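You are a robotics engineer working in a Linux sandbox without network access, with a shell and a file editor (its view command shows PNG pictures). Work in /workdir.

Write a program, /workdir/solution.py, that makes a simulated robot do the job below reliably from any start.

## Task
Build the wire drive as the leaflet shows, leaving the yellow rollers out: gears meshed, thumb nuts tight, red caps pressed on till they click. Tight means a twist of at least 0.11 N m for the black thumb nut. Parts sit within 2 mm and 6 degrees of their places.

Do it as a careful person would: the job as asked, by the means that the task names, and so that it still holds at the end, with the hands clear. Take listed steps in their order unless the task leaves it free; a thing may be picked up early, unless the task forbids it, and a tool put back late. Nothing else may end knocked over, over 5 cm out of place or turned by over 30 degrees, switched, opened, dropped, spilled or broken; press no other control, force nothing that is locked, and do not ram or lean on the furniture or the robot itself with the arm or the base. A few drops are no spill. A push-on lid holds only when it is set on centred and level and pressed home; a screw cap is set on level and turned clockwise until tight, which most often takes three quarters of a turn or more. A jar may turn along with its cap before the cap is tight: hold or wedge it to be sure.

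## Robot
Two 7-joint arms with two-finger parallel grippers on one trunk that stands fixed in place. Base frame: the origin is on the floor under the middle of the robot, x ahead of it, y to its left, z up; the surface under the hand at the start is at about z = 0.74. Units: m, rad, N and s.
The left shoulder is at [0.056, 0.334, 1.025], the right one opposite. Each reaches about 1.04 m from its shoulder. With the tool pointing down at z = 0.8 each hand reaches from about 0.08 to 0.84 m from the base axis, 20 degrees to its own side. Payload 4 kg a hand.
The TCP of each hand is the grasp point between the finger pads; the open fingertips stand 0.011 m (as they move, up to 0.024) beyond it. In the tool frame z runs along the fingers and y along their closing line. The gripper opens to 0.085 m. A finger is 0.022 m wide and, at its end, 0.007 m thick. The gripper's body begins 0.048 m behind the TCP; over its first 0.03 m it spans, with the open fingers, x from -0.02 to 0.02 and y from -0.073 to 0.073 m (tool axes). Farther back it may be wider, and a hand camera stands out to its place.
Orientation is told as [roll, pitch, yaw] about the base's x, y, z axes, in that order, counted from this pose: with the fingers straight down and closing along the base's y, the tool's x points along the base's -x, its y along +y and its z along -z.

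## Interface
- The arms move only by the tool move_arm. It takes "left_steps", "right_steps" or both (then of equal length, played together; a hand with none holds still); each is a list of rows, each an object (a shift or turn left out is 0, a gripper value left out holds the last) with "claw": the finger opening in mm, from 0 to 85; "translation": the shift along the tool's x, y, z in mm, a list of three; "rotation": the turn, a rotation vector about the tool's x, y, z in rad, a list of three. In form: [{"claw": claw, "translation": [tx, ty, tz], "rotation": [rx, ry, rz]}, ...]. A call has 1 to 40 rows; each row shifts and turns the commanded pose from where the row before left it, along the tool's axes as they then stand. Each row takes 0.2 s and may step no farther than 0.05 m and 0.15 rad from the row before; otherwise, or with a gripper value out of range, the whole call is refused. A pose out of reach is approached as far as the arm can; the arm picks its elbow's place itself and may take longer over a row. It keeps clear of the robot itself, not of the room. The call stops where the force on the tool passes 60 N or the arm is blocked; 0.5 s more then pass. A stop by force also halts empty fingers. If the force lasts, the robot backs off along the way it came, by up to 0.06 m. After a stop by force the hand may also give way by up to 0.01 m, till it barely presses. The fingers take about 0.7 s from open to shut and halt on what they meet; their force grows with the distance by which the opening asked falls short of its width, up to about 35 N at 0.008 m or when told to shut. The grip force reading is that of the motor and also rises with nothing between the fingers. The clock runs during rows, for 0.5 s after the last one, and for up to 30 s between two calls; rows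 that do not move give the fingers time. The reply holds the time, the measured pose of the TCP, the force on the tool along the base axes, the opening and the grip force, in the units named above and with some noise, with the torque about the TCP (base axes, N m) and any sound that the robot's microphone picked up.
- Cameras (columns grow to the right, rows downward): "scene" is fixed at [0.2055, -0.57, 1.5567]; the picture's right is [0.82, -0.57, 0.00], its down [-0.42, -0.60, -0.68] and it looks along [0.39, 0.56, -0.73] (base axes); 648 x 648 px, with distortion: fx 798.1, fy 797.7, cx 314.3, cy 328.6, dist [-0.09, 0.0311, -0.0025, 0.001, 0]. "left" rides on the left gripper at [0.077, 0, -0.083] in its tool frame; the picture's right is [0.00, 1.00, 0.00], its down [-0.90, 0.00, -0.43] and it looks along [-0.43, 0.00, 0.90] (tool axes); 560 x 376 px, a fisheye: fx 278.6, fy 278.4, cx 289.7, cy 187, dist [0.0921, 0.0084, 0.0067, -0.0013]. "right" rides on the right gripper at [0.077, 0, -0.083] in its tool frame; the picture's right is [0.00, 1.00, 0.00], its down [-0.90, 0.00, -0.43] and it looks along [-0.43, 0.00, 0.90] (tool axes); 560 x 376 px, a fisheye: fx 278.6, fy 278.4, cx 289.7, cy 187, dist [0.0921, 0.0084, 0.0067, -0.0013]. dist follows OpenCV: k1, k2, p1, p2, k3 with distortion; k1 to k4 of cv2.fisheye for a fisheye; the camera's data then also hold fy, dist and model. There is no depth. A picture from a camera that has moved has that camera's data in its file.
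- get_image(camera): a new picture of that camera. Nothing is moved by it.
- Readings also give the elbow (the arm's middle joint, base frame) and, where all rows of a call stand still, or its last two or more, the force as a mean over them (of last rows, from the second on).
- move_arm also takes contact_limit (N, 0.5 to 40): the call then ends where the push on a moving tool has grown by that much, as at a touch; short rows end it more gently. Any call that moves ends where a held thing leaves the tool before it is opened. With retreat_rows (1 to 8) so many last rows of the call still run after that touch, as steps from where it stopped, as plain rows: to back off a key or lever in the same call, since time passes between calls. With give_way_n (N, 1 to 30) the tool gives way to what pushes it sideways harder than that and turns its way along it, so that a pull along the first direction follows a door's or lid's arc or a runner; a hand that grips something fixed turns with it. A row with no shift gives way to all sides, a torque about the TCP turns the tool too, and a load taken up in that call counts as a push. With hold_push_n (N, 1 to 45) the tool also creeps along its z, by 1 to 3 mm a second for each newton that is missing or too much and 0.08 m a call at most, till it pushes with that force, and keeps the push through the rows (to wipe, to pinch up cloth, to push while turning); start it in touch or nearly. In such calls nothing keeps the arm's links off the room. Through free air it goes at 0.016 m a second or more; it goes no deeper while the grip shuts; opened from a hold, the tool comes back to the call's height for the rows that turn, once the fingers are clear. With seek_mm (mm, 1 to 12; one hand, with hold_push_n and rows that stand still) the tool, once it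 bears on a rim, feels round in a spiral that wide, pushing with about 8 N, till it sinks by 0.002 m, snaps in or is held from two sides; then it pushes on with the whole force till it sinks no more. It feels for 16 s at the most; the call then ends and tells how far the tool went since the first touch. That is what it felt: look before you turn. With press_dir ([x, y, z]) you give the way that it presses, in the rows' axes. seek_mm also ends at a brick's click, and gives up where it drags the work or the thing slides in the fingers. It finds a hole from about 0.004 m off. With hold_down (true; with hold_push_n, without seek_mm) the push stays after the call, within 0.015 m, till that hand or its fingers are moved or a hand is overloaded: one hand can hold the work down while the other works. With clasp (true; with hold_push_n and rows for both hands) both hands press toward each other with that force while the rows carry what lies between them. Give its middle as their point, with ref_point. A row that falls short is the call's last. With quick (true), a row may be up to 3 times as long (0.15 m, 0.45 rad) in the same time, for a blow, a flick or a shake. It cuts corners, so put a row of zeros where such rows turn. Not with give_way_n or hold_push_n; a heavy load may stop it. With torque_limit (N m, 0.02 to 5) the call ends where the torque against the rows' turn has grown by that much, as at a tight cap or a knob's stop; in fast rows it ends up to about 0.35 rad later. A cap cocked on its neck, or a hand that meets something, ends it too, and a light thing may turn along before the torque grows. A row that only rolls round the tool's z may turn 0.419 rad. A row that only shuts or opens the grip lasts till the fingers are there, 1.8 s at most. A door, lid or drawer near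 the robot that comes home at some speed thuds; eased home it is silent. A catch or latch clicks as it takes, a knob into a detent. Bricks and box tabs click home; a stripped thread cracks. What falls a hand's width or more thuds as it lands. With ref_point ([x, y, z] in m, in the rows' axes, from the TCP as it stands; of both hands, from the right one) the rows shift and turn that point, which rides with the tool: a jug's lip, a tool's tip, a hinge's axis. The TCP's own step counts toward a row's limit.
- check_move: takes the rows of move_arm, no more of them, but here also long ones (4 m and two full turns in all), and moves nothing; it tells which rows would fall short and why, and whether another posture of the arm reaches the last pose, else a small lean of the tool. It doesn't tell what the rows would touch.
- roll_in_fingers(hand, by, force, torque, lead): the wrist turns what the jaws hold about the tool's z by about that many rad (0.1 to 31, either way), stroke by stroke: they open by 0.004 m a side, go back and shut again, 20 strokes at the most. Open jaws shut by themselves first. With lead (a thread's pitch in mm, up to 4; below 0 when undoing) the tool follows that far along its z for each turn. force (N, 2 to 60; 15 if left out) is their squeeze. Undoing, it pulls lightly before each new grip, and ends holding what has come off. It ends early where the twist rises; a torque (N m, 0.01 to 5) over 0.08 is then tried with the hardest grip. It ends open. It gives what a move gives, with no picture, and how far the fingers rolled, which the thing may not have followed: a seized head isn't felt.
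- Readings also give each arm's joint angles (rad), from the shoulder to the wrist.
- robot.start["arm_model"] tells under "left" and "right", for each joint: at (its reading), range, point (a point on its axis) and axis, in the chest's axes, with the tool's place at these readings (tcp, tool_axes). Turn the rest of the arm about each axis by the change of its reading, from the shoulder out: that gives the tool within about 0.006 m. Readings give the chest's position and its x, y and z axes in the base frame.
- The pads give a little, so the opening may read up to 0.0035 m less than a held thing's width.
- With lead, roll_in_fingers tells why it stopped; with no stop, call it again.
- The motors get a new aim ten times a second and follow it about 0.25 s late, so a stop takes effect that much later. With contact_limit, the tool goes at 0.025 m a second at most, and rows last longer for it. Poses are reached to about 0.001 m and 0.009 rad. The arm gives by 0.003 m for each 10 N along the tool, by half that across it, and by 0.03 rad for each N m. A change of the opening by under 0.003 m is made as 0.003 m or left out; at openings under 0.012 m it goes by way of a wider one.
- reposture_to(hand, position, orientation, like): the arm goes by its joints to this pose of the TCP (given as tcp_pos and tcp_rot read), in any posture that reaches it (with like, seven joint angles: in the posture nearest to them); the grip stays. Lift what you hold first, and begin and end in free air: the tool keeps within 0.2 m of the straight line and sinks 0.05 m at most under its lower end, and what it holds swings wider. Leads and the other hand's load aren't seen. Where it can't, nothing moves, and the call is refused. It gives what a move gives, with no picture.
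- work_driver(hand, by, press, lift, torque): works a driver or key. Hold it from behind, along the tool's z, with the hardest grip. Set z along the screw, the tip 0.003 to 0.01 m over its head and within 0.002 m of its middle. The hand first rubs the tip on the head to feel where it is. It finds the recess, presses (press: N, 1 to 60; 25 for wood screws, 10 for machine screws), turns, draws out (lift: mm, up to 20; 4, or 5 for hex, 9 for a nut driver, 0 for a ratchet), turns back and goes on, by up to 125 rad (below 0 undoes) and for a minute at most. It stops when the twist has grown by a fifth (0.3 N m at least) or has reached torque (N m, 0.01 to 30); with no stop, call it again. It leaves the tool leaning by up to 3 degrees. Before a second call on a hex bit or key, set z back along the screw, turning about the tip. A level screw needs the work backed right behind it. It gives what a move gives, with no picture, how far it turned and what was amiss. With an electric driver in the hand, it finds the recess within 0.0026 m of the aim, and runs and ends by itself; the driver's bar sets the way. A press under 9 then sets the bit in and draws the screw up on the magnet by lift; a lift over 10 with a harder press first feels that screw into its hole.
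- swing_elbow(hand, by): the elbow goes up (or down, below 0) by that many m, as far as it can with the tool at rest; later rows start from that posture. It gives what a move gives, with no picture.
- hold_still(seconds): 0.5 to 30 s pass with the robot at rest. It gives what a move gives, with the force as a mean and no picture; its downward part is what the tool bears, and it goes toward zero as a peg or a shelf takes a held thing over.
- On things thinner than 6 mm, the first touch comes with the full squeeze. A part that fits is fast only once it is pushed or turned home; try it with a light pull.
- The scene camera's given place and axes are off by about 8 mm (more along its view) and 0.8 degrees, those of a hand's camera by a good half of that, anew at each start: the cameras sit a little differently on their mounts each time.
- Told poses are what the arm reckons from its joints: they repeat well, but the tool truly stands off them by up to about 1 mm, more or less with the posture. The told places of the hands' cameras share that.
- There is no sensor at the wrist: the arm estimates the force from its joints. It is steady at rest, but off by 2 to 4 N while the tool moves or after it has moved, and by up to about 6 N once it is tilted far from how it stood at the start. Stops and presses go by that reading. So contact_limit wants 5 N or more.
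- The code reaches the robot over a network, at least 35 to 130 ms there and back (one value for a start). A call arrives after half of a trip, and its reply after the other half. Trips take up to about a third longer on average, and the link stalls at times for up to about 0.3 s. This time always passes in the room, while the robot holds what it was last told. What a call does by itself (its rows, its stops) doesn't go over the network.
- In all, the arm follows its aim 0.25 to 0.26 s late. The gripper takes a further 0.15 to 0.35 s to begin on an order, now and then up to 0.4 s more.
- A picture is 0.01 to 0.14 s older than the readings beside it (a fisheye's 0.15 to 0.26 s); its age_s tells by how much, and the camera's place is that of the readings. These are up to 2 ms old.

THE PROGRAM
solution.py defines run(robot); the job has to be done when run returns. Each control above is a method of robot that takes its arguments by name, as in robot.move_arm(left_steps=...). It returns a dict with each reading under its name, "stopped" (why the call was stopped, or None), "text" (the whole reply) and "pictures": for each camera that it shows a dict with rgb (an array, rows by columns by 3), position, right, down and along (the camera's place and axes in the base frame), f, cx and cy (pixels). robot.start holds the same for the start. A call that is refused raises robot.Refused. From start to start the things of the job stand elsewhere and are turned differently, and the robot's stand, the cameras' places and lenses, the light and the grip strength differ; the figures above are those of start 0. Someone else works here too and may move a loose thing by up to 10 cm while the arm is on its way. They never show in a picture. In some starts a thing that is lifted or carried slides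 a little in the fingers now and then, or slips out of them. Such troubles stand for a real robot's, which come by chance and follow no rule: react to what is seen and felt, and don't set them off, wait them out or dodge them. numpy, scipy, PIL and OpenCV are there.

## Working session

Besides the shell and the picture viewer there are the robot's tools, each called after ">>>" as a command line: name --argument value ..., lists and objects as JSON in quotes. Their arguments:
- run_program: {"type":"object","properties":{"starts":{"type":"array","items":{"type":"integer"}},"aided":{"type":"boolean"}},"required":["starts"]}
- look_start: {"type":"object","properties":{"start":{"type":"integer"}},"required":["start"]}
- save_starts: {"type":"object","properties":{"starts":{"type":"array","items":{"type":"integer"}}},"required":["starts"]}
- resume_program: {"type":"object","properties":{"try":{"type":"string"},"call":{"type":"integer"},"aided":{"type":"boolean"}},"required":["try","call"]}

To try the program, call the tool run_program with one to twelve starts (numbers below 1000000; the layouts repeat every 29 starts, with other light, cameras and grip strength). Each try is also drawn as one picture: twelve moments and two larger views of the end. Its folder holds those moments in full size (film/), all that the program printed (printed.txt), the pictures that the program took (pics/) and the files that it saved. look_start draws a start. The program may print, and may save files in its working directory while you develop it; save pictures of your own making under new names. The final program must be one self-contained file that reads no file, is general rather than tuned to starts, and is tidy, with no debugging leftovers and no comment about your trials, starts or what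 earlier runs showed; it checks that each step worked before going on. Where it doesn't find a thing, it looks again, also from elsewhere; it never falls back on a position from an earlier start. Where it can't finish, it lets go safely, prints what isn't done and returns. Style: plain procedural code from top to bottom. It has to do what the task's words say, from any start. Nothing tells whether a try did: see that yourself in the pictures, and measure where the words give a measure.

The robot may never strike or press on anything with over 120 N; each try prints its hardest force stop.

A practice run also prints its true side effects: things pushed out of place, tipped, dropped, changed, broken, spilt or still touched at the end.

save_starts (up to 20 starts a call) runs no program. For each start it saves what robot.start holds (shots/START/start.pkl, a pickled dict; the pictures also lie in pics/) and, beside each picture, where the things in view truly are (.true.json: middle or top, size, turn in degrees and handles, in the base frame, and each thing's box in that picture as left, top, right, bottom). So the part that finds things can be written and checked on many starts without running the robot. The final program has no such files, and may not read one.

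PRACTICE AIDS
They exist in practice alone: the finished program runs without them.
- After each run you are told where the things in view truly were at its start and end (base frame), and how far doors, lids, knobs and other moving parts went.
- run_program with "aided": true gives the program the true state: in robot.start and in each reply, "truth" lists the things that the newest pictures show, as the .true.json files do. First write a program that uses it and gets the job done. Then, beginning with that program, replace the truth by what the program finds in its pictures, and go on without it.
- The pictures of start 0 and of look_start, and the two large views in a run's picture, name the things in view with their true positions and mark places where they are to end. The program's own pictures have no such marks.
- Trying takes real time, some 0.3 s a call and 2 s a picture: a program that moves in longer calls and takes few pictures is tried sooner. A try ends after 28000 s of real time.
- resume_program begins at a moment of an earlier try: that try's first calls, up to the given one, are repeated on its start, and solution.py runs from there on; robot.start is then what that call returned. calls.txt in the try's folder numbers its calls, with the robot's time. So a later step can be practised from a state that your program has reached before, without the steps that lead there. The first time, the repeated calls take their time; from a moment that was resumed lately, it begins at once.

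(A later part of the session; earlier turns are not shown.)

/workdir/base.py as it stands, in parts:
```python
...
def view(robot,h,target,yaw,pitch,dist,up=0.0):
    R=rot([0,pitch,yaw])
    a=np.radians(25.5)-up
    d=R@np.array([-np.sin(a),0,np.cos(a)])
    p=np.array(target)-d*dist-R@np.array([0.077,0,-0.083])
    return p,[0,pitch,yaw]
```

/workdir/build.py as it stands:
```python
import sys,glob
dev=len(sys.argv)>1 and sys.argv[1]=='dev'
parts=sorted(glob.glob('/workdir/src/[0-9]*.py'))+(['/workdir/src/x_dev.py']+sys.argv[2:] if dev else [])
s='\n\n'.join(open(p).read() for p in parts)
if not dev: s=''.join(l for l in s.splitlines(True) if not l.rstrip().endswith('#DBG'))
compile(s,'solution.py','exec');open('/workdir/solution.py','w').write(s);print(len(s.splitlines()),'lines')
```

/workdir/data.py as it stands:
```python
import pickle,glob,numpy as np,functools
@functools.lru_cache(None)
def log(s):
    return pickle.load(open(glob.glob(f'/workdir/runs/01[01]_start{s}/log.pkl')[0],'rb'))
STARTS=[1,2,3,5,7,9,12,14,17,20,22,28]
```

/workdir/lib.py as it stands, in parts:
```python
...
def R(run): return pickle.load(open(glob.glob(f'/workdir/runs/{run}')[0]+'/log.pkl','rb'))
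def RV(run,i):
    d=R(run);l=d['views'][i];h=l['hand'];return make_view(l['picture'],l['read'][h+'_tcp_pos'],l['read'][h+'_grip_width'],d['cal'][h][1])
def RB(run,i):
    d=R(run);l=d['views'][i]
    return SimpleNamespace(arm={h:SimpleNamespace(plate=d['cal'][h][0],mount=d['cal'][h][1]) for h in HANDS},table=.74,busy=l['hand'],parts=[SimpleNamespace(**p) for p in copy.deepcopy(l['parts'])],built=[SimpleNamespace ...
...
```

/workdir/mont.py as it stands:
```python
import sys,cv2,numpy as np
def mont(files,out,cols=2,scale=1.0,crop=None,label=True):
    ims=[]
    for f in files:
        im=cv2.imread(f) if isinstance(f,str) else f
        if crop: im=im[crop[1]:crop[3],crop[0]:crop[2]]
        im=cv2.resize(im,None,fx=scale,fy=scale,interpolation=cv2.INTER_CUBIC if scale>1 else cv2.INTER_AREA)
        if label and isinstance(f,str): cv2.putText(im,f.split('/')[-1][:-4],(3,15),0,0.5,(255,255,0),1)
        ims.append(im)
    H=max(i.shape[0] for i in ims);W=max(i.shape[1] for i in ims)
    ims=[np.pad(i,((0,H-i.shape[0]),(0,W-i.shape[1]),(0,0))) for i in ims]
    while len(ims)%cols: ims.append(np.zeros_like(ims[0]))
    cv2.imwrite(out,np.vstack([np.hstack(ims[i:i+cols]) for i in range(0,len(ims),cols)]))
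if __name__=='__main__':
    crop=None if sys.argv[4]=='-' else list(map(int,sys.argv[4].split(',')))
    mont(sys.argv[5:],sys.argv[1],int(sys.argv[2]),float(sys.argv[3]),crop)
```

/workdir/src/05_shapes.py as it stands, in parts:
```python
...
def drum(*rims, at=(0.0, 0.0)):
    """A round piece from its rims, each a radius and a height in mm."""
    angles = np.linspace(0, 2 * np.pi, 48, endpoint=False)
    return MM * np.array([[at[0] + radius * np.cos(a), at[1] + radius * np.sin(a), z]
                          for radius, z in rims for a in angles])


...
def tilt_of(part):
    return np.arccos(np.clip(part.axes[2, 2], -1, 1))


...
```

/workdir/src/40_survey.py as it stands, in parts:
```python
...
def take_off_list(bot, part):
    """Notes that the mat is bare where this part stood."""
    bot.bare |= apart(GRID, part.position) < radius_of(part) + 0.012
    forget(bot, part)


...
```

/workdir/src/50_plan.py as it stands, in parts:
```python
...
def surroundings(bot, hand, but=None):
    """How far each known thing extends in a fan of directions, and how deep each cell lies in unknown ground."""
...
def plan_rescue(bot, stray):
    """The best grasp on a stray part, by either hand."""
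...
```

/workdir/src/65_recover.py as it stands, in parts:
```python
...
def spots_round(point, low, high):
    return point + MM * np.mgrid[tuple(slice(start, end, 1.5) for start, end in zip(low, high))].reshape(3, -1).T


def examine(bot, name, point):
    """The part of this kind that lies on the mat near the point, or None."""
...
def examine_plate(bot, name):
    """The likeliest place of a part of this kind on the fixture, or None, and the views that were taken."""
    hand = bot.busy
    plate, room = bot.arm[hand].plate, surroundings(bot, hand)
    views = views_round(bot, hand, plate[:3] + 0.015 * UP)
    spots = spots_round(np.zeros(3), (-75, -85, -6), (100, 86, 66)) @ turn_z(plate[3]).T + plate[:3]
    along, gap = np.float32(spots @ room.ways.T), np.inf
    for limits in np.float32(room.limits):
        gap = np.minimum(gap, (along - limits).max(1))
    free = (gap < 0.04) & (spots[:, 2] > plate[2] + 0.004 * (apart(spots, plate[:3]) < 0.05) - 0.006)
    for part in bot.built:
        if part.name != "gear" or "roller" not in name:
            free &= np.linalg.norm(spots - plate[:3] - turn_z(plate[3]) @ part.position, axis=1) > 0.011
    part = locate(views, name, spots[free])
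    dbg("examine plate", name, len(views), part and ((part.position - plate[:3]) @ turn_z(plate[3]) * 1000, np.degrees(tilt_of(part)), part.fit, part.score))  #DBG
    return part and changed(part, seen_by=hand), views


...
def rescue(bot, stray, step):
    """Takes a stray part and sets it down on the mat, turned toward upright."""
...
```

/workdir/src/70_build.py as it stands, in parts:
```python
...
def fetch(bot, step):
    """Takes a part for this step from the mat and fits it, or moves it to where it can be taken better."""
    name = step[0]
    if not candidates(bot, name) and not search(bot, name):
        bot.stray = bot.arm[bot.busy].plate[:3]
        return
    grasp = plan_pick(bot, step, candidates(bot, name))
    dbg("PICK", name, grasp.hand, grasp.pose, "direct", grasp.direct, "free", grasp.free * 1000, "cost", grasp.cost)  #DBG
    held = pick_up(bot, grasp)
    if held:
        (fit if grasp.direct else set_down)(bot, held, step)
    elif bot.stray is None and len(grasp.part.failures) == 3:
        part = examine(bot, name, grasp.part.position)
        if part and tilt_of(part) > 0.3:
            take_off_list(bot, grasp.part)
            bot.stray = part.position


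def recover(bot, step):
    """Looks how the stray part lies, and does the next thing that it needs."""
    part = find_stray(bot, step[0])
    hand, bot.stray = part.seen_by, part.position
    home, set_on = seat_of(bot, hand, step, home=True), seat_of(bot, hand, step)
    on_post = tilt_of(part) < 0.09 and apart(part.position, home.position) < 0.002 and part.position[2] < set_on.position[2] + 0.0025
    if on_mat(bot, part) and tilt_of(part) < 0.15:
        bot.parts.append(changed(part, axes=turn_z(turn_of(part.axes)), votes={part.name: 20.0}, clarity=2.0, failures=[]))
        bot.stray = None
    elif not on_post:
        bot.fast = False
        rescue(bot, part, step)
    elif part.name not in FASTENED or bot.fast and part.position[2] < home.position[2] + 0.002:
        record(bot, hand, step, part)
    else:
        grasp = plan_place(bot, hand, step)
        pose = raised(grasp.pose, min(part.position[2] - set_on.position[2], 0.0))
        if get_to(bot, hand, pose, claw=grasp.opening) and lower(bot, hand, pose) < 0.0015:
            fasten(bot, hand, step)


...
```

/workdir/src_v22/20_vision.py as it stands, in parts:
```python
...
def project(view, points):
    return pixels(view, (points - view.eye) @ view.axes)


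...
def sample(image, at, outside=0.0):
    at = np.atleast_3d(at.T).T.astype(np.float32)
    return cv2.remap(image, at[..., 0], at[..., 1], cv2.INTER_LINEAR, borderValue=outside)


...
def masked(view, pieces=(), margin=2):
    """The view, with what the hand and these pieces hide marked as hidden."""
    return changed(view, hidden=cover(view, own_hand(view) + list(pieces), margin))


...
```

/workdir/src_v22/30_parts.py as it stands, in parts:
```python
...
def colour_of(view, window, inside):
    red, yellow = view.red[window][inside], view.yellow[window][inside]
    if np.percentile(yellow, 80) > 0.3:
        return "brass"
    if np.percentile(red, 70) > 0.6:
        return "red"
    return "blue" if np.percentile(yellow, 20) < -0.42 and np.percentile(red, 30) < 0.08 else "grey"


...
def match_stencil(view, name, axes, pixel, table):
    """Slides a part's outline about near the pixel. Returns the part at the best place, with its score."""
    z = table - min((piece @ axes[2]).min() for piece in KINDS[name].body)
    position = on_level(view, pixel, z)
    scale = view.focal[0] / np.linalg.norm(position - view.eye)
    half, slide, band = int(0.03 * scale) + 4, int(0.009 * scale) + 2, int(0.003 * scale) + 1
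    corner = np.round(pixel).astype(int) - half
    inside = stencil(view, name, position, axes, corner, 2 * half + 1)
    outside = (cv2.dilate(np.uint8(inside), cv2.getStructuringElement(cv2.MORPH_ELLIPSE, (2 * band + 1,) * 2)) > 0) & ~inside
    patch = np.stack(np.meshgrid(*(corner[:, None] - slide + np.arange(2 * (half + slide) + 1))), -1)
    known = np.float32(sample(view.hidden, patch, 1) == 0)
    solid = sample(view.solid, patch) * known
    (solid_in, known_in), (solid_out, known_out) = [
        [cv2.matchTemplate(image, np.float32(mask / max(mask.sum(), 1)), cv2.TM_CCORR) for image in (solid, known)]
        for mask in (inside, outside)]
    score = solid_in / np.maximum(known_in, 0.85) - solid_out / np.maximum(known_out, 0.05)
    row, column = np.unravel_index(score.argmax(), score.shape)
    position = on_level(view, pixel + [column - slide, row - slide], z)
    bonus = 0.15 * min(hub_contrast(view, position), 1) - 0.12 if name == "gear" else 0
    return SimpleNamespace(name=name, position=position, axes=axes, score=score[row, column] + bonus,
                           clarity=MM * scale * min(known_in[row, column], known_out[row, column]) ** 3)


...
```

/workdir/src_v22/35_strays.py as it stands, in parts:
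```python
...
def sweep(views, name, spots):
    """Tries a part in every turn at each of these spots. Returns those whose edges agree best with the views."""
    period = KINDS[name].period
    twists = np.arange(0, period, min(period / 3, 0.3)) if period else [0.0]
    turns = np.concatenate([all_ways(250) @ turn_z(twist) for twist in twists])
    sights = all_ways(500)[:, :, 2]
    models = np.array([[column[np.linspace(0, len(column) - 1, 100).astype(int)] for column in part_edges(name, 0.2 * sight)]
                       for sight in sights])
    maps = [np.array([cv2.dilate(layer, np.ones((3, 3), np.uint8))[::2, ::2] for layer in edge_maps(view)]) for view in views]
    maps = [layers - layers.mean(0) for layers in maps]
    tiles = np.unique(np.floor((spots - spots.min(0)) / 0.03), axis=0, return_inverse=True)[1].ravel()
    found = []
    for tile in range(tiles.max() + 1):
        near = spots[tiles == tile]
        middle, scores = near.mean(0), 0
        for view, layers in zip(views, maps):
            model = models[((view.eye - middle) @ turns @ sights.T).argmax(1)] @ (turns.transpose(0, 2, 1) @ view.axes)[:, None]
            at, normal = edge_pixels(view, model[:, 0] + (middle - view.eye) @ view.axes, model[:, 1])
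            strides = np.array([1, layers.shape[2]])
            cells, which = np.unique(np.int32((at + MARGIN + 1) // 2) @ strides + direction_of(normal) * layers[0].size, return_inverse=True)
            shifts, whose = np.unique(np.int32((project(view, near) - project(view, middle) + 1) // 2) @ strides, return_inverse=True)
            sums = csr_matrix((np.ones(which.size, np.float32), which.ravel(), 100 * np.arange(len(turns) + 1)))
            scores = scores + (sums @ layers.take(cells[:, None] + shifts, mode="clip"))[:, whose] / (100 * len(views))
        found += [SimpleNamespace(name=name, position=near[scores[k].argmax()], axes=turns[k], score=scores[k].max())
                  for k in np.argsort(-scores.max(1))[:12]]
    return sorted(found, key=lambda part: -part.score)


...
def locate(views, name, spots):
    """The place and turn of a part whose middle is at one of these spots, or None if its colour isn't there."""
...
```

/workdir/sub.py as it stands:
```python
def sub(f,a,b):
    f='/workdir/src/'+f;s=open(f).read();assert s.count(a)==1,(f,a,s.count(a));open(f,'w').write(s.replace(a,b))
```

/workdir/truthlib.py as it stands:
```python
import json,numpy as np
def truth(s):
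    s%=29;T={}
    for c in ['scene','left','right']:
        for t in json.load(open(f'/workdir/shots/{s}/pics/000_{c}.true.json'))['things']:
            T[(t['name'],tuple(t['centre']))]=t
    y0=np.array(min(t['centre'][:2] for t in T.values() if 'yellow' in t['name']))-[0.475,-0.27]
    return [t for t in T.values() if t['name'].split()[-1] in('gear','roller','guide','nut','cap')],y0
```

```bash
cd /workdir && python3 - <<'E'
from sub import sub
sub('30_parts.py','''    if np.percentile(yellow, 80) > 0.3:
        return "brass"
    if np.percentile(red, 70) > 0.6:
        return "red"
''','''    if np.percentile(red, 70) > max(0.6, np.percentile(yellow, 80) + 0.2):
        return "red"
    if np.percentile(yellow, 80) > 0.3:
        return "brass"
''')
sub('30_parts.py','''    return SimpleNamespace(name=name, position=position, axes=axes, score=score[row, column] + bonus,
''','''    if name == "black roller" and np.median(sample(view.yellow, project(view, position + drum((13.7, 6))))) > 0.12:
        name = "yellow roller"
    return SimpleNamespace(name=name, position=position, axes=axes, score=score[row, column] + bonus,
''')
sub('70_build.py','votes={part.name: 20.0}','votes={part.name: 7.0}')
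E
cat > anom.sh <<'E'
#!/bin/bash
for d in "$@"; do echo "== $d"; ./dl.sh $d 400 | awk '
/ PICK /{ if ($0 ~ /direct False/ || $(NF-2)<2.5) print; next}
/ place /{ if ($(NF-2)<1.5) print; next}
/ aim /{ for(i=1;i<=NF;i++) if($i=="fit") f=$(i+1); for(i=1;i<=NF;i++) if($i=="score") s=$(i+1); if (f<0.62||s<0.22||$3!=$(3+($4=="roller"||$4=="nut")+1)) print; next}
/ inspect /{ if ($NF<0.66) print; next}
/ gap /{ if ($2=="gap" && $3>1.0) print; next}
/ held /{ if (NF>4 && $NF<0.45) print; next}
/ cal /{ if ($NF<0.7) print; next}
/ part | pinion | down err | entry err | rolled | cap touch | press 30 |heard: snap|fingers rolled|holes|set down gap/{next}
{print}' | cut -c1-${W:-170}; done
E
chmod +x anom.sh; ./anom.sh runs/023_start{33,37,39,40,42,44,45}
```

```text
== runs/023_start33
 251.0 bad width 0.027
 260.6 aim blue roller blue roller [699.276  53.376 745.921] [ 13.549 -11.526   0.   ] yaw -0.000 fit 0.004 score 0.028 {blue roller: 3.933}
 626.6    call 243 move_arm {stopped: stopped in row 16 (left hand): the force on the tool changed by as much as was asked; the commanded pose now lies on the row's line,
 630.5 gap 1.099 [-0.051 -0.11 ] [0.0, -1.3, -0.1]
 863.2    call 271 move_arm {stopped: stopped in row 8 (left hand): the force on the tool changed by as much as was asked; the commanded pose now lies on the row's line, 
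 871.2 PICK cap right [ 0.556 -0.059  0.769 -1.3    0.3  ] direct False free 6.000 cost 10.231
 893.8 set down [0.391 0.04  0.769 0.    0.3  ]
 908.5 new thing [382.882  40.37  749.816] 1.000
 922.9 examine cap [382.882  40.37  739.816] 5 (array([384.017,  40.489, 746.629]), np.float64(1.325769386625444), np.float64(0.9215189873417722), np.float32(0.51394403))
 956.0    call 318 move_arm {stopped: stopped in row 8 (right hand): the force on the tool changed by as much as was asked; the commanded pose now lies on the row's line,
== runs/023_start37
 124.8    call 73 move_arm {stopped: stopped in row 21 (left hand): the force on the tool changed by as much as was asked; the commanded pose now lies on the row's line, 
 297.1 new thing [ 655.97  -207.543  749.212] 1.000
 307.0 travel failed [ 0.62  -0.224  0.884 -3.397 -0.5  ] [ 0.619 -0.212  0.885 -2.728 -0.487] [0.248, 1.248, -0.012, 0.323, 0.103, 2.051, 0.185] None
 323.8 examine black roller [ 655.97  -207.543  739.212] 5 (array([ 656.568, -208.384,  745.197]), np.float64(2.8170995916467305), np.float64(0.6812400635930048), np.floa
 615.1 aim thumb nut thumb nut [648.186 100.044 752.262] [-1.775 -0.754  0.   ] yaw 0.010 fit 0.573 score 0.298 {thumb nut: 6.976}
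== runs/023_start39
 292.2 new thing [555.887 165.855 749.505] 1.000
 306.1 examine black roller [555.887 165.855 739.505] 5 (array([557.297, 167.271, 745.26 ]), np.float64(3.0284703967109947), np.float64(0.6290196078431373), np.float32(0.
 365.8 inspect ('black roller', 18, -30, 8, 8) [0.078 0.013 0.748] 0.002 0.659
 365.8 PICK guide left [0.723 0.22  0.78  3.391 0.   ] direct False free 6.000 cost 9.386
 383.7 set down [0.384 0.04  0.78  0.4   0.   ]
 399.6 new thing [384.622  39.984 749.505] 1.000
 414.3 examine guide [384.622  39.984 739.505] 5 (array([384.145,  40.355, 753.794]), np.float64(0.5003841546616602), np.float64(0.868421052631579), np.float32(0.45163316
 438.9 new thing [437.674  89.437 749.505] 1.000
 456.6 examine guide [437.674  89.437 739.505] 5 (array([438.868,  93.71 , 746.105]), np.float64(90.71242094601511), np.float64(0.8058823529411765), np.float32(0.41253668
 456.6 RESCUE left [0.431 0.08  0.763 4.158 1.   ] end -0.583 width 0.020 free 1.089 cost 15.416
 466.9 hover [ 0.177  0.365 -0.086] 0.868
 474.8 set down [ 0.368  0.034  0.77   0.4   -0.583]
 496.1 new thing [384.543  40.065 749.505] 1.000
 510.9 examine guide [384.543  40.065 739.505] 5 (array([383.615,  40.422, 753.688]), np.float64(0.6398287215696086), np.float64(0.9078947368421053), np.float32(0.458005)
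 557.9    call 301 move_arm {stopped: stopped in row 11 (left hand): the force on the tool changed by as much as was asked; the commanded pose now lies on the row's line,
 764.2 aim thumb nut thumb nut [383.371 189.964 752.505] [ 0.135 -0.426  0.   ] yaw -0.007 fit 0.594 score 0.291 {thumb nut: 5.379}
== runs/023_start40
  76.3 aim gear gear [ 415.555 -134.741  749.699] [-8.735  3.656  0.   ] yaw 0.087 fit 0.000 score 0.017 {gear: 4.403}
 164.2    call 95 move_arm {stopped: stopped in row 20 (left hand): the force on the tool changed by as much as was asked; the commanded pose now lies on the row's line, 
 168.9 gap 6.100 [0.225 0.341] [1.6, 0.9, 1.6]
 168.9 in fingers [0.103 0.417 6.037] tilt 3.450 0.614 0.242
 170.4    call 98 move_arm {stopped: stopped in row 6 (left hand): the force on the tool changed by as much as was asked; the commanded pose now lies on the row's line, a
 172.1 gap 7.000 [ 0.425 -0.259] [2.2, 1.1, 1.0]
 172.1 in fingers [0.564 0.02  6.856] tilt 2.668 0.628 0.248
 173.5    call 101 move_arm {stopped: stopped in row 6 (left hand): the force on the tool changed by as much as was asked; the commanded pose now lies on the row's line, 
 175.3 gap 5.000 [0.025 0.441] [2.5, 0.5, 1.8]
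 175.3 in fingers [-0.018  0.438  5.241] tilt 1.895 0.584 0.245
 585.1 aim thumb nut thumb nut [378.641 -25.007 752.699] [0.434 1.542 0.   ] yaw 0.022 fit 0.573 score 0.360 {thumb nut: 9.322}
== runs/023_start42
 123.8 aim gear gear [400.128 274.708 749.706] [ 4.236 -2.464 -0.648] yaw 0.248 fit 0.226 score 0.021 {gear: 2.801}
 174.0    call 95 move_arm {stopped: stopped in row 21 (left hand): the force on the tool changed by as much as was asked; the commanded pose now lies on the row's line, 
 567.6    call 227 move_arm {stopped: stopped in row 17 (left hand): the force on the tool changed by as much as was asked; the commanded pose now lies on the row's line,
 571.8 gap 1.101 [-0.247  0.833] [-0.8, -1.7, 0.9]
 824.3    call 269 move_arm {stopped: stopped in row 19 (left hand): the force on the tool changed by as much as was asked; the commanded pose now lies on the row's line,
== runs/023_start44
 315.4 PICK guide right [ 0.697 -0.047  0.78  -1.582  0.15 ] direct False free 6.000 cost 9.740
 337.6 set down [ 0.435 -0.009  0.78  -0.4    0.15 ]
 344.0    call 191 move_arm {stopped: stopped in row 7 (right hand): the force on the tool changed by as much as was asked; the commanded pose now lies on the row's line,
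 350.8 new thing [429.287  -5.929 749.545] 1.000
 365.1 examine guide [429.287  -5.929 739.545] 5 (array([432.425,  -7.674, 753.631]), np.float64(0.38887736037344706), np.float64(0.9289473684210526), np.float32(0.477373
 605.2 PICK thumb nut left [ 0.777  0.214  0.781  0.13  -0.15 ] direct False free 6.000 cost 9.729
 619.4 set down [ 0.43  -0.009  0.781  0.4   -0.15 ]
 633.3 new thing [433.62   -7.774 750.068] 1.000
 647.6 examine thumb nut [433.62   -7.774 740.068] 5 (array([431.718,  -8.569, 753.038]), np.float64(1.4242215039071608), np.float64(0.7638095238095238), np.float32(0.475
 931.9 new thing [654.546 -71.414 749.545] 0.964
 946.0 examine cap [654.546 -71.414 739.545] 5 (array([652.368, -69.664, 751.379]), np.float64(82.7066946601634), np.float64(0.8217270194986073), np.float32(0.28766164))
 946.0 RESCUE right [ 0.657 -0.066  0.774 -2.54   0.   ] end 1.000 width 0.023 free 4.618 cost 6.855
 957.2 hover [ 0.196 -0.118 -0.021] 0.988
 964.5 set down [ 0.432 -0.024  0.768 -1.6    1.   ]
 981.3 new thing [432.623  -9.275 749.545] 1.000
 998.1 examine cap [432.623  -9.275 739.545] 5 (array([432.477, -10.008, 746.316]), np.float64(3.1222416254450818), np.float64(0.8759493670886076), np.float32(0.4631092))
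1029.9    call 370 move_arm {stopped: stopped in row 8 (right hand): the force on the tool changed by as much as was asked; the commanded pose now lies on the row's line,
== runs/023_start45
 311.0 inspect ('black roller', 18, -30, 8, 8) [ 0.333 -0.411 -0.109] -0.003 0.647
 311.0 PICK guide left [0.604 0.086 0.781 1.3   0.45 ] direct False free 2.738 cost 13.745
 325.0 replan -0.001 0.003 0.013
 325.0 PICK guide left [0.601 0.08  0.781 1.313 0.45 ] direct False free -1.461 cost 34.297
 346.0 new thing [648.427 162.541 749.687] 1.000
 362.3 examine guide [648.427 162.541 739.687] 5 (array([650.787, 163.059, 750.144]), np.float64(90.78767182131115), np.float64(0.8349753694581281), np.float32(0.42101827
 362.3 RESCUE left [ 0.648  0.16   0.769  0.782 -0.2  ] end 1.000 width 0.012 free 6.000 cost 3.753
 377.2 hover [ 0.332 -0.018 -0.323] 0.961
 385.7 set down [0.391 0.103 0.768 1.2   1.   ]
 400.9 new thing [387.584  93.687 749.687] 1.000
 416.4 examine guide [387.584  93.687 739.687] 5 (array([387.439,  94.343, 753.88 ]), np.float64(0.540890507207172), np.float64(0.9144736842105263), np.float32(0.4769767)
 441.5 new thing [434.664  11.434 749.687] 1.000
 458.0 examine guide [434.664  11.434 739.687] 5 (array([439.028,   9.865, 746.037]), np.float64(89.55757240541324), np.float64(0.7326968973747017), np.float32(0.34654227
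 458.0 RESCUE left [0.433 0.011 0.765 2.919 0.   ] end 1.000 width 0.020 free 5.880 cost 11.047
 467.8 hover [ 0.097  0.283 -0.018] 0.770
 476.1 set down [0.392 0.106 0.764 1.2   1.   ]
 501.3 examine plate guide 5 (array([-33.105,  16.09 ,  -2.776]), np.float64(125.781806327034), np.float64(0.521923620933522), np.float32(0.12147317))
 501.3 new thing [350.559  93.289 749.687] 1.000
 530.6 examine guide [350.559  93.289 739.687] 5 (array([344.601,  90.985, 746.16 ]), np.float64(90.10552164356167), np.float64(0.8455882352941176), np.float32(0.45184818
 540.8 RESCUE left [ 0.347  0.089  0.769  2.59  -0.4  ] end 1.000 width 0.020 free 6.000 cost 4.786
 550.9 hover [0.206 0.164 0.014] 0.908
 558.5 set down [0.392 0.109 0.764 1.2   1.   ]
 576.7 new thing [386.854  91.221 749.687] 1.000
 592.2 examine guide [386.854  91.221 739.687] 5 (array([385.197,  90.492, 754.109]), np.float64(179.4711182032342), np.float64(0.9421052631578948), np.float32(0.49733156
 592.2 RESCUE left [ 0.382  0.082  0.768  1.178 -0.6  ] end 1.000 width 0.020 free 6.000 cost 17.243
 605.9 hover [-0.023  0.097 -0.168] 0.961
 613.6 set down [0.389 0.1   0.764 1.2   1.   ]
 629.6 new thing [384.282  86.749 749.687] 1.000
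 644.9 examine guide [384.282  86.749 739.687] 5 (array([384.359,  89.216, 746.293]), np.float64(89.93403913951359), np.float64(0.8735294117647059), np.float32(0.46939403
 644.9 RESCUE left [ 0.383  0.086  0.769  1.244 -0.4  ] end 1.000 width 0.020 free 6.000 cost 4.572
 657.8 hover [-0.095 -0.063 -0.031] 0.934
 665.2 set down [0.392 0.109 0.764 1.2   1.   ]
 680.8 new thing [386.354  92.984 749.687] 1.000
 696.0 examine guide [386.354  92.984 739.687] 5 (array([384.522,  91.456, 754.08 ]), np.float64(0.18902996282482626), np.float64(0.9513157894736842), np.float32(0.507950
1237.0    call 450 move_arm {stopped: stopped in row 8 (right hand): the force on the tool changed by as much as was asked; the commanded pose now lies on the row's line,
```

```bash
cd /workdir && python3 - <<'E'
from sub import sub
sub('70_build.py','''        part = examine(bot, name, grasp.part.position)
        if part and tilt_of(part) > 0.3:
            take_off_list(bot, grasp.part)
            bot.stray = part.position
''','''        part = examine(bot, name, grasp.part.position)
        if part:
            take_off_list(bot, grasp.part)
            bot.stray = part.position
            rescue(bot, part, step)
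''')
E
python3 build.py dev
```

```text
1694 lines
```

>>> run_program --starts '[47,48,50,52,53,54,55,56,64,74]'

```text
start 47: the simulator could not run this start; take another

start 48: the simulator could not run this start; take another

start 50: the simulator could not run this start; take another

start 52: the simulator could not run this start; take another

start 53: the simulator could not run this start; take another

start 54: the simulator could not run this start; take another

start 55: the simulator could not run this start; take another

start 56: the simulator could not run this start; take another

start 64: the simulator could not run this start; take another

start 74: the simulator could not run this start; take another
```

```bash
cd /workdir; df -h . /tmp | cat; free -m; du -sh runs; ls runs | tail -5; ps aux --sort=-%mem | head -6 | cut -c1-160; python3 -c "import solution; print('imports ok')"
```

```text
Filesystem      Size  Used Avail Use% Mounted on
/dev/vda        252G  4.9G   77G   6% /
/dev/vda        252G  4.9G   77G   6% /
               total        used        free      shared  buff/cache   available
Mem:            3984         368        3340          13         510        3616
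Swap:              0           0           0
3.3G	runs
025_start54
025_start55
025_start56
025_start64
025_start74
USER       PID %CPU %MEM    VSZ   RSS TTY      STAT START   TIME COMMAND
root         1  0.3  0.3  66080 13688 ?        S<Ll 09:33   1:49 /process_api --firecracker-init --addr 0.0.0.0:2024 --max-ws-buffer-size 32768 --block-local-co
agent      449  0.0  0.1   6200  5224 ?        Ss   09:33   0:00 bash /dev/fd/3
agent     7227  0.0  0.1   7112  4224 ?        R    17:57   0:00 ps aux --sort=-%mem
agent     7217  0.0  0.0   6200  3468 ?        S    17:57   0:00 bash /dev/fd/3
imports ok
```

```bash
cd /workdir && ls -la runs/025_start47 runs/025_start74; du -sh runs/0{20,21,22,23}_start* | tail -12
```

```text
runs/025_start47:
total 140
drwxr-xr-x  4 agent agent  4096 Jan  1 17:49 .
drwxr-xr-x 66 agent agent  4096 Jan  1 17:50 ..
drwxr-xr-x  2 agent agent 16384 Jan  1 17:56 .link
-rw-r--r--  1 agent agent 16865 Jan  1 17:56 dbg.txt
drwxr-xr-x  2 agent agent  4096 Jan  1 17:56 pics
-rw-r--r--  1 agent agent    38 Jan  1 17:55 printed.txt
-rw-r--r--  1 agent agent 83624 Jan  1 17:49 solution.py

runs/025_start74:
total 128
drwxr-xr-x  4 agent agent  4096 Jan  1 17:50 .
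drwxr-xr-x 66 agent agent  4096 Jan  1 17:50 ..
drwxr-xr-x  2 agent agent 16384 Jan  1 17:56 .link
-rw-r--r--  1 agent agent 14419 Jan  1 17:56 dbg.txt
drwxr-xr-x  2 agent agent  4096 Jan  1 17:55 pics
-rw-r--r--  1 agent agent     0 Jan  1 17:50 printed.txt
-rw-r--r--  1 agent agent 83624 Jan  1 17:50 solution.py
104M	runs/020_start9
4.5M	runs/021_start0
201M	runs/022_start1
39M	runs/022_start9
67M	runs/023_start33
179M	runs/023_start35
66M	runs/023_start37
86M	runs/023_start39
61M	runs/023_start40
63M	runs/023_start42
87M	runs/023_start44
116M	runs/023_start45
```

>>> look_start --start 76

```text
clock: 0.0
left_tcp_pos: [0.4696, 0.2739, 1.0078]
left_tcp_rot: [0.0, 0.0, 0.002]
left_ft_force: [0.0, 0.0, 0.0]
left_ft_torque: [0.0, 0.0, 0.0]
left_grip_width: 0.0852
left_grip_force: 0.1
left_joint angles: [-0.41, 0.384, -0.764, 1.625, 0.278, 1.244, 2.733]
left_elbow: [0.1982, 0.3981, 1.4172]
right_tcp_pos: [0.4421, -0.1258, 1.0662]
right_tcp_rot: [0.0, 0.002, 0.0]
right_ft_force: [0.0, 0.0, 0.0]
right_ft_torque: [0.0, 0.0, 0.0]
right_grip_width: 0.0852
right_grip_force: 0.1
right_joint angles: [0.044, 0.368, -0.653, 1.419, 0.222, 1.431, 2.447]
right_elbow: [0.2078, -0.33, 1.419]
chest position: [-0.0001, 0.0, 1.0248]
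chest axes: [[1.0, 0.0004, 0.0], [-0.0004, 1.0, 0.0], [0.0, 0.0, 1.0]]
pictures: runs/026_start76/pics/000_scene.png, runs/026_start76/pics/000_right.png, runs/026_start76/pics/000_left.png
```

```bash
cd /workdir && for d in runs/025_*; do echo $d $(stat -c %y $d/dbg.txt | cut -c12-19) $(tail -1 $d/dbg.txt | cut -c1-60) $(cat $d/printed.txt); done; dmesg 2>/dev/null | tail -5; cat > /tmp/m.py <<'E'
import sys,resource; sys.path.insert(0,'/workdir')
from lib import *
m=lambda s:print(s,resource.getrusage(0).ru_maxrss//1024,'MB')
m('import')
r='023_start45';d=R(r);m('log')
idx=[i for i,l in enumerate(d['views']) if l['by'][-2]=='views_round'][:5]
views=[masked(RV(r,i)) for i in idx];m('views')
p=locate(views,'guide',spots_round(np.array([.648,.162,.74]),(-14,-14,4),(15,15,23)));m('locate')
bot=RB(r,idx[-1]);bot.failures=[];p.seen_by='left';plan_rescue(bot,p);m('plan')
E
python3 /tmp/m.py
```

```text
runs/025_start47 17:56:13 409.5 gap 1.302 [ 0.532 -0.355] [-0.1, -0.4, 1.6] The guide slipped out of the fingers.
runs/025_start48 17:56:18 433.5 rolled 13.788 [ 0.507 -0.03 0.851 -0.91 -0.005] [-
runs/025_start50 17:56:43 481.5 rolled 12.566 [ 0.558 0.019 0.85 -0.595 0.005] [
runs/025_start52 17:56:30 429.9 rolled 13.788 [ 0.507 0.02 0.851 -0.841 0. ] [-
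runs/025_start53 17:56:32 477.4 rolled 13.963 [ 0.507 0.07 0.853 -0.915 0. ] [-
runs/025_start54 17:56:44 470.8 rolled 12.566 [ 0.507 -0.031 0.851 -0.904 -0.009] [-
runs/025_start55 17:56:46 458.3 call 259 move_arm {stopped: stopped in row 5 (left The black roller slipped out of the fingers. The black roller slipped out of the fingers. The guide slipped out of the fingers.
runs/025_start56 17:55:58 420.7 rolled 13.963 [ 0.506 0.069 0.854 -0.946 0. ] [
runs/025_start64 17:56:48 463.4 PICK guide right [ 0.457 -0.007 0.781 -1.994 0. ]
runs/025_start74 17:56:44 464.7 rolled 13.963 [ 0.507 0.07 0.852 -0.925 -0.007] [-
import 82 MB
log 156 MB
views 196 MB
holes 0.17177456731770807 0.3554798065131524
locate 402 MB
plan 402 MB
```

```bash
cd /workdir && ls runs | tail -3 && grep -n "def sweep" -A 30 src/35_strays.py | head -5 && python3 - <<'E'
import sys,tracemalloc,resource; sys.path.insert(0,'/workdir')
from lib import *
r='023_start35';d=R(r)
idx=[i for i,l in enumerate(d['views']) if l['by'][-2]=='views_round'][:5]
views=[masked(RV(r,i)) for i in idx]
p=d['cal']['left'][0]
for name,spots in (('guide',spots_round(p[:3],(-14,-14,4),(15,15,23))),('gear',spots_round(p[:3],(-14,-14,4),(15,15,23)))):
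    tracemalloc.start();t=time.time();sweep(views,name,spots);print(name,tracemalloc.get_traced_memory()[1]//2**20,'MB',time.time()-t);tracemalloc.stop()
bot=RB(r,20);tracemalloc.start();t=time.time()
along=np.float32(spots_round(np.zeros(3), (-75, -85, -6), (100, 86, 66))@surroundings(bot,'left').ways.T);print(along.shape,tracemalloc.get_traced_memory()[1]//2**20,'MB')
E
```

```text
025_start64
025_start74
026_start76
22:def sweep(views, name, spots):
23-    """Tries a part in every turn at each of these spots. Returns those whose edges agree best with the views."""
24-    period = KINDS[name].period
25-    twists = np.arange(0, period, min(period / 3, 0.3)) if period else [0.0]
26-    turns = np.concatenate([all_ways(250) @ turn_z(twist) for twist in twists])
guide 540 MB 2.9985532760620117
gear 591 MB 2.915408134460449
(640224, 25) 183 MB
```

```bash
cd /workdir && python3 - <<'E'
from sub import sub
sub('35_strays.py','''            scores = scores + (sums @ layers.take(cells[:, None] + shifts, mode="clip"))[:, whose] / (100 * len(views))
''','''            totals = np.hstack([sums @ layers.take(cells[:, None] + some, mode="clip") for some in np.array_split(shifts, 16)])
            scores += (totals / (100 * len(views)))[:, whose]
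''')
sub('35_strays.py','''        middle, scores = near.mean(0), 0
''','''        middle, scores = near.mean(0), np.zeros((len(turns), len(near)), np.float32)
''')
sub('65_recover.py','np.float32(spots @ room.ways.T), np.inf','np.float32(spots) @ np.float32(room.ways.T), np.inf')
E
python3 - <<'E'
import sys,tracemalloc,resource; sys.path.insert(0,'/workdir')
from lib import *
r='023_start35';d=R(r)
idx=[i for i,l in enumerate(d['views']) if l['by'][-2]=='views_round'][:5]
views=[masked(RV(r,i)) for i in idx]
p=d['cal']['left'][0]
for name,spots in (('guide',spots_round(p[:3],(-14,-14,4),(15,15,23))),('gear',spots_round(p[:3],(-14,-14,4),(15,15,23)))):
    tracemalloc.start();t=time.time();sweep(views,name,spots);print(name,tracemalloc.get_traced_memory()[1]//2**20,'MB',time.time()-t);tracemalloc.stop()
E
python3 build.py dev; rm -rf runs/025_* runs/00[1-9]_*/.link
```

```text
guide 209 MB 2.707036018371582
gear 100 MB 2.6540374755859375
1695 lines
```

>>> run_program --starts '[76,77,79,81,82,83]'

```text
start 76: the program ran to its end; ended at 889 s after 300 calls; force stops 0; side effects: none; picture: runs/027_start76/film.png
truly, at the start (base frame, m): drive gear middle [0.65, 0.001, 0.75], turned 136.0 degrees; grooved blue roller middle [0.623, -0.158, 0.746], turned -173.0 degrees; drive gear middle [0.559, 0.058, 0.75], turned 72.0 degrees; grooved blue roller middle [0.618, -0.291, 0.746], turned 119.0 degrees; drive gear middle [0.561, -0.193, 0.75], turned -128.0 degrees; plain black roller middle [0.403, -0.263, 0.746], turned 25.0 degrees; drive gear middle [0.508, 0.16, 0.75], turned 55.0 degrees; plain black roller middle [0.398, -0.046, 0.746], turned -54.0 degrees; brass wire guide middle [0.334, 0.209, 0.754], turned -25.0 degrees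; black thumb nut middle [0.49, 0.265, 0.753], turned 142.0 degrees; red axle cap middle [0.474, -0.202, 0.746], turned -11.0 degrees; black thumb nut middle [0.578, 0.142, 0.753], turned 93.0 degrees; red axle cap middle [0.631, 0.109, 0.746], turned 93.0 degrees; grooved yellow roller middle [0.475, -0.32, 0.746], turned -90.0 degrees; grooved yellow roller middle [0.543, -0.32, 0.746], turned -90.0 degrees
truly, at the end (base frame, m): drive gear middle [0.543, -0.09, 0.796], turned 123.0 degrees; grooved blue roller middle [0.506, -0.09, 0.8], turned -141.0 degrees; drive gear middle [0.543, -0.03, 0.796], turned 17.0 degrees; grooved blue roller middle [0.507, -0.029, 0.8], turned 175.0 degrees; drive gear middle [0.507, -0.03, 0.796], turned 150.0 degrees; plain black roller middle [0.543, -0.029, 0.8], turned 66.0 degrees; drive gear middle [0.507, -0.09, 0.796], turned -10.0 degrees; plain black roller middle [0.543, -0.089, 0.8], turned -37.0 degrees; brass wire guide middle [0.525, -0.06, 0.808], turned -90.0 degrees; black thumb nut middle [0.507, -0.09, 0.82], turned 103.0 degrees; red axle cap middle [0.543, -0.03, 0.813], turned -119.0 degrees; black thumb nut middle [0.507, -0.03, 0.82], turned 75.0 degrees; red axle cap middle [0.543, -0.09, 0.813], turned -160.0 degrees; grooved yellow roller middle [0.475, -0.32, 0.746], turned -90.0 degrees; silver nozzle middle [0.5, -0.63, 0.897], turned -90.0 degrees; burnt insulator middle [0.48, -0.52, 0.746], turned -90.0 degrees
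truly, parts that move: light switch rocker turns from -7 (shut) to 7 (open) degrees: 7 at the start, 7 to 7 on the way, 7 at the end
The wire drive is built.
real 1043 s, clock 888, pictures 66

start 77: the program ran to its end; ended at 844 s after 281 calls; force stops 0; side effects: none; picture: runs/027_start77/film.png
truly, at the start (base frame, m): drive gear middle [0.674, 0.028, 0.75], turned 170.0 degrees; grooved blue roller middle [0.686, -0.189, 0.746], turned -167.0 degrees; drive gear middle [0.679, 0.139, 0.75], turned 161.0 degrees; grooved blue roller middle [0.544, 0.066, 0.746], turned 53.0 degrees; drive gear middle [0.53, 0.185, 0.75], turned 80.0 degrees; plain black roller middle [0.437, -0.229, 0.746], turned -55.0 degrees; drive gear middle [0.405, -0.125, 0.75], turned 163.0 degrees; plain black roller middle [0.407, -0.052, 0.746], turned 107.0 degrees; brass wire guide middle [0.583, 0.208, 0.754], turned 73.0 degrees; black thumb nut middle [0.635, -0.067, 0.753], turned 115.0 degrees; red axle cap middle [0.654, -0.289, 0.746], turned -71.0 degrees; black thumb nut middle [0.381, 0.263, 0.753], turned -143.0 degrees; red axle cap middle [0.563, -0.204, 0.746], turned 102.0 degrees; grooved yellow roller middle [0.475, -0.32, 0.746], turned -90.0 degrees; grooved yellow roller middle [0.543, -0.32, 0.746], turned -90.0 degrees; copper contact tip middle [0.5, -0.63, 0.927], turned -90.0 degrees
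truly, at the end (base frame, m): drive gear middle [0.543, -0.09, 0.796], turned 160.0 degrees; grooved blue roller middle [0.507, -0.09, 0.8], turned -126.0 degrees; drive gear middle [0.543, -0.03, 0.796], turned 103.0 degrees; grooved blue roller middle [0.507, -0.03, 0.8], turned 19.0 degrees; drive gear middle [0.507, -0.09, 0.796], turned 32.0 degrees; plain black roller middle [0.543, -0.03, 0.8], turned -15.0 degrees; drive gear middle [0.507, -0.03, 0.796], turned 67.0 degrees; plain black roller middle [0.543, -0.089, 0.8], turned 134.0 degrees; brass wire guide middle [0.525, -0.06, 0.808], turned 91.0 degrees; black thumb nut middle [0.507, -0.09, 0.82], turned -93.0 degrees; red axle cap middle [0.543, -0.09, 0.813], turned -49.0 degrees; black thumb nut middle [0.507, -0.03, 0.82], turned -168.0 degrees; red axle cap middle [0.543, -0.03, 0.813], turned 5.0 degrees; grooved yellow roller middle [0.475, -0.32, 0.746], turned -90.0 degrees; silver nozzle middle [0.5, -0.63, 0.897], turned -90.0 degrees; burnt insulator middle [0.48, -0.52, 0.746], turned -90.0 degrees
The wire drive is built.
real 979 s, clock 844, pictures 61

start 79: the program ran to its end; ended at 1502 s after 600 calls; force stops 0; side effects: none; picture: runs/027_start79/film.png
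truly, at the start (base frame, m): drive gear middle [0.681, 0.189, 0.75], turned -37.0 degrees; grooved blue roller middle [0.646, -0.121, 0.746], turned 40.0 degrees; drive gear middle [0.531, 0.201, 0.75], turned 41.0 degrees; grooved blue roller middle [0.656, -0.206, 0.746], turned 129.0 degrees; drive gear middle [0.568, 0.109, 0.75], turned 11.0 degrees; plain black roller middle [0.467, -0.107, 0.746], turned -180.0 degrees; drive gear middle [0.423, 0.238, 0.75], turned -125.0 degrees; plain black roller middle [0.411, 0.018, 0.746], turned 73.0 degrees; brass wire guide middle [0.645, 0.292, 0.754], turned -71.0 degrees; black thumb nut middle [0.465, 0.059, 0.753], turned -12.0 degrees; red axle cap middle [0.444, -0.204, 0.746], turned -108.0 degrees; black thumb nut middle [0.409, 0.094, 0.753], turned 107.0 degrees; red axle cap middle [0.425, -0.038, 0.746], turned 68.0 degrees; grooved yellow roller middle [0.525, -0.27, 0.746], turned -90.0 degrees; grooved yellow roller middle [0.593, -0.27, 0.746], turned -90.0 degrees
truly, at the end (base frame, m): drive gear middle [0.593, -0.04, 0.796], turned -144.0 degrees; grooved blue roller middle [0.557, 0.02, 0.8], turned 81.0 degrees; drive gear middle [0.557, -0.04, 0.796], turned 113.0 degrees; grooved blue roller middle [0.557, -0.04, 0.8], turned 168.0 degrees; drive gear middle [0.593, 0.02, 0.796], turned 106.0 degrees; plain black roller middle [0.593, 0.02, 0.8], turned -174.0 degrees; drive gear middle [0.557, 0.02, 0.796], turned -114.0 degrees; plain black roller middle [0.593, -0.04, 0.8], turned 92.0 degrees; brass wire guide middle [0.575, -0.01, 0.808], turned -89.0 degrees; black thumb nut middle [0.557, -0.04, 0.82], turned -13.0 degrees; red axle cap middle [0.593, -0.04, 0.813], turned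 -99.0 degrees; black thumb nut middle [0.557, 0.02, 0.82], turned 112.0 degrees; red axle cap middle [0.593, 0.02, 0.813], turned 82.0 degrees; silver nozzle middle [0.55, -0.58, 0.897], turned -90.0 degrees; burnt insulator middle [0.53, -0.47, 0.746], turned -90.0 degrees; grooved yellow roller middle [0.525, -0.27, 0.746], turned -90.0 degrees
The gear slipped out of the fingers.
The gear slipped out of the fingers.
The blue roller slipped out of the fingers.
The black roller slipped out of the fingers.
The wire drive is built.
real 1688 s, clock 1502, pictures 184

start 81: the program ran to its end; ended at 958 s after 320 calls; force stops 0; side effects: none; picture: runs/027_start81/film.png
truly, at the start (base frame, m): drive gear middle [0.499, -0.174, 0.75], turned 142.0 degrees; grooved blue roller middle [0.322, 0.051, 0.746], turned -26.0 degrees; drive gear middle [0.459, 0.144, 0.75], turned -104.0 degrees; grooved blue roller middle [0.382, -0.229, 0.746], turned -72.0 degrees; drive gear middle [0.665, 0.098, 0.75], turned 11.0 degrees; plain black roller middle [0.582, -0.11, 0.746], turned 138.0 degrees; drive gear middle [0.36, 0.162, 0.75], turned -7.0 degrees; plain black roller middle [0.602, 0.063, 0.746], turned -103.0 degrees; brass wire guide middle [0.423, 0.014, 0.754], turned -70.0 degrees; black thumb nut middle [0.375, 0.308, 0.753], turned 81.0 degrees; red axle cap middle [0.474, -0.103, 0.746], turned 15.0 degrees; black thumb nut middle [0.669, 0.007, 0.753], turned -146.0 degrees; red axle cap middle [0.646, -0.159, 0.746], turned 52.0 degrees; grooved yellow roller middle [0.475, -0.27, 0.746], turned -90.0 degrees; grooved yellow roller middle [0.543, -0.27, 0.746], turned -90.0 degrees; wire drive leaflet middle [0.849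, -0.067, 0.873], turned -90.0 degrees
truly, at the end (base frame, m): drive gear middle [0.507, 0.02, 0.796], turned 47.0 degrees; grooved blue roller middle [0.506, -0.04, 0.8], turned -30.0 degrees; drive gear middle [0.543, 0.02, 0.796], turned -157.0 degrees; grooved blue roller middle [0.507, 0.02, 0.8], turned -32.0 degrees; drive gear middle [0.543, -0.04, 0.796], turned -3.0 degrees; plain black roller middle [0.544, 0.02, 0.8], turned -10.0 degrees; drive gear middle [0.507, -0.04, 0.796], turned 73.0 degrees; plain black roller middle [0.544, -0.04, 0.8], turned 81.0 degrees; brass wire guide middle [0.525, -0.01, 0.808], turned -90.0 degrees; black thumb nut middle [0.507, 0.02, 0.82], turned 51.0 degrees; red axle cap middle [0.543, -0.04, 0.813], turned 77.0 degrees; black thumb nut middle [0.507, -0.04, 0.82], turned -157.0 degrees; red axle cap middle [0.543, 0.02, 0.813], turned -47.0 degrees; silver nozzle middle [0.5, -0.58, 0.897], turned -90.0 degrees; burnt insulator middle [0.48, -0.47, 0.746], turned -90.0 degrees; grooved yellow roller middle [0.475, -0.27, 0.746], turned -90.0 degrees
The wire drive is built.
real 1122 s, clock 958, pictures 71

start 82: the program ran to its end; ended at 936 s after 318 calls; force stops 0; side effects: none; picture: runs/027_start82/film.png
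truly, at the start (base frame, m): drive gear middle [0.541, 0.281, 0.75], turned 115.0 degrees; grooved blue roller middle [0.572, -0.048, 0.746], turned 55.0 degrees; drive gear middle [0.447, 0.23, 0.75], turned -129.0 degrees; grooved blue roller middle [0.36, 0.003, 0.746], turned 100.0 degrees; drive gear middle [0.433, 0.332, 0.75], turned -41.0 degrees; plain black roller middle [0.634, 0.118, 0.746], turned -154.0 degrees; drive gear middle [0.438, -0.063, 0.75], turned -69.0 degrees; plain black roller middle [0.674, -0.146, 0.746], turned -95.0 degrees; brass wire guide middle [0.505, 0.134, 0.754], turned -156.0 degrees; black thumb nut middle [0.565, 0.18, 0.753], turned 123.0 degrees; red axle cap middle [0.454, 0.135, 0.746], turned -137.0 degrees; black thumb nut middle [0.632, 0.365, 0.753], turned -122.0 degrees; red axle cap middle [0.443, -0.005, 0.746], turned -167.0 degrees; grooved yellow roller middle [0.475, -0.22, 0.746], turned -90.0 degrees; grooved yellow roller middle [0.543, -0.22, 0.746], turned -90.0 degrees
truly, at the end (base frame, m): drive gear middle [0.507, 0.07, 0.796], turned 107.0 degrees; grooved blue roller middle [0.508, 0.01, 0.8], turned -69.0 degrees; drive gear middle [0.507, 0.01, 0.796], turned -48.0 degrees; grooved blue roller middle [0.507, 0.07, 0.8], turned 101.0 degrees; drive gear middle [0.543, 0.07, 0.796], turned 26.0 degrees; plain black roller middle [0.544, 0.07, 0.8], turned 164.0 degrees; drive gear middle [0.543, 0.01, 0.796], turned -62.0 degrees; plain black roller middle [0.544, 0.01, 0.8], turned -54.0 degrees; brass wire guide middle [0.525, 0.04, 0.808], turned -91.0 degrees; black thumb nut middle [0.507, 0.01, 0.82], turned 110.0 degrees; red axle cap middle [0.543, 0.07, 0.813], turned 154.0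 degrees; black thumb nut middle [0.507, 0.07, 0.82], turned -154.0 degrees; red axle cap middle [0.543, 0.01, 0.813], turned -23.0 degrees; copper contact tip middle [0.5, -0.53, 0.927], turned -90.0 degrees; silver nozzle middle [0.5, -0.53, 0.897], turned -90.0 degrees; burnt insulator middle [0.48, -0.42, 0.746], turned -90.0 degrees
The wire drive is built.
real 1108 s, clock 936, pictures 73

start 83: the program ran to its end; ended at 931 s after 309 calls; force stops 0; side effects: none; picture: runs/027_start83/film.png
truly, at the start (base frame, m): drive gear middle [0.441, 0.1, 0.75], turned -109.0 degrees; grooved blue roller middle [0.543, -0.162, 0.746], turned -96.0 degrees; drive gear middle [0.488, 0.278, 0.75], turned 88.0 degrees; grooved blue roller middle [0.426, -0.196, 0.746], turned 139.0 degrees; drive gear middle [0.638, 0.023, 0.75], turned 71.0 degrees; plain black roller middle [0.619, -0.193, 0.746], turned 179.0 degrees; drive gear middle [0.544, 0.196, 0.75], turned 101.0 degrees; plain black roller middle [0.652, 0.096, 0.746], turned 142.0 degrees; brass wire guide middle [0.545, 0.11, 0.754], turned -67.0 degrees; black thumb nut middle [0.636, 0.241, 0.753], turned -1.0 degrees; red axle cap middle [0.667, -0.248, 0.746], turned 144.0 degrees; black thumb nut middle [0.654, -0.038, 0.753], turned 10.0 degrees; red axle cap middle [0.664, -0.132, 0.746], turned 67.0 degrees; grooved yellow roller middle [0.475, -0.32, 0.746], turned -90.0 degrees; grooved yellow roller middle [0.543, -0.32, 0.746], turned -90.0 degrees
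truly, at the end (base frame, m): drive gear middle [0.543, -0.03, 0.796], turned -160.0 degrees; grooved blue roller middle [0.507, -0.09, 0.8], turned -18.0 degrees; drive gear middle [0.507, -0.03, 0.796], turned 87.0 degrees; grooved blue roller middle [0.507, -0.03, 0.8], turned 180.0 degrees; drive gear middle [0.543, -0.09, 0.796], turned -42.0 degrees; plain black roller middle [0.543, -0.03, 0.8], turned -140.0 degrees; drive gear middle [0.507, -0.09, 0.796], turned 33.0 degrees; plain black roller middle [0.543, -0.09, 0.8], turned 109.0 degrees; brass wire guide middle [0.525, -0.06, 0.808], turned -91.0 degrees; black thumb nut middle [0.507, -0.03, 0.82], turned -34.0 degrees; red axle cap middle [0.543, -0.03, 0.813], turned 51.0 degrees; black thumb nut middle [0.507, -0.09, 0.82], turned 12.0 degrees; red axle cap middle [0.543, -0.09, 0.813], turned 73.0 degrees; grooved yellow roller middle [0.475, -0.32, 0.746], turned -90.0 degrees; silver nozzle middle [0.5, -0.63, 0.897], turned -90.0 degrees; burnt insulator middle [0.48, -0.52, 0.746], turned -90.0 degrees
The wire drive is built.
real 1077 s, clock 931, pictures 70
```

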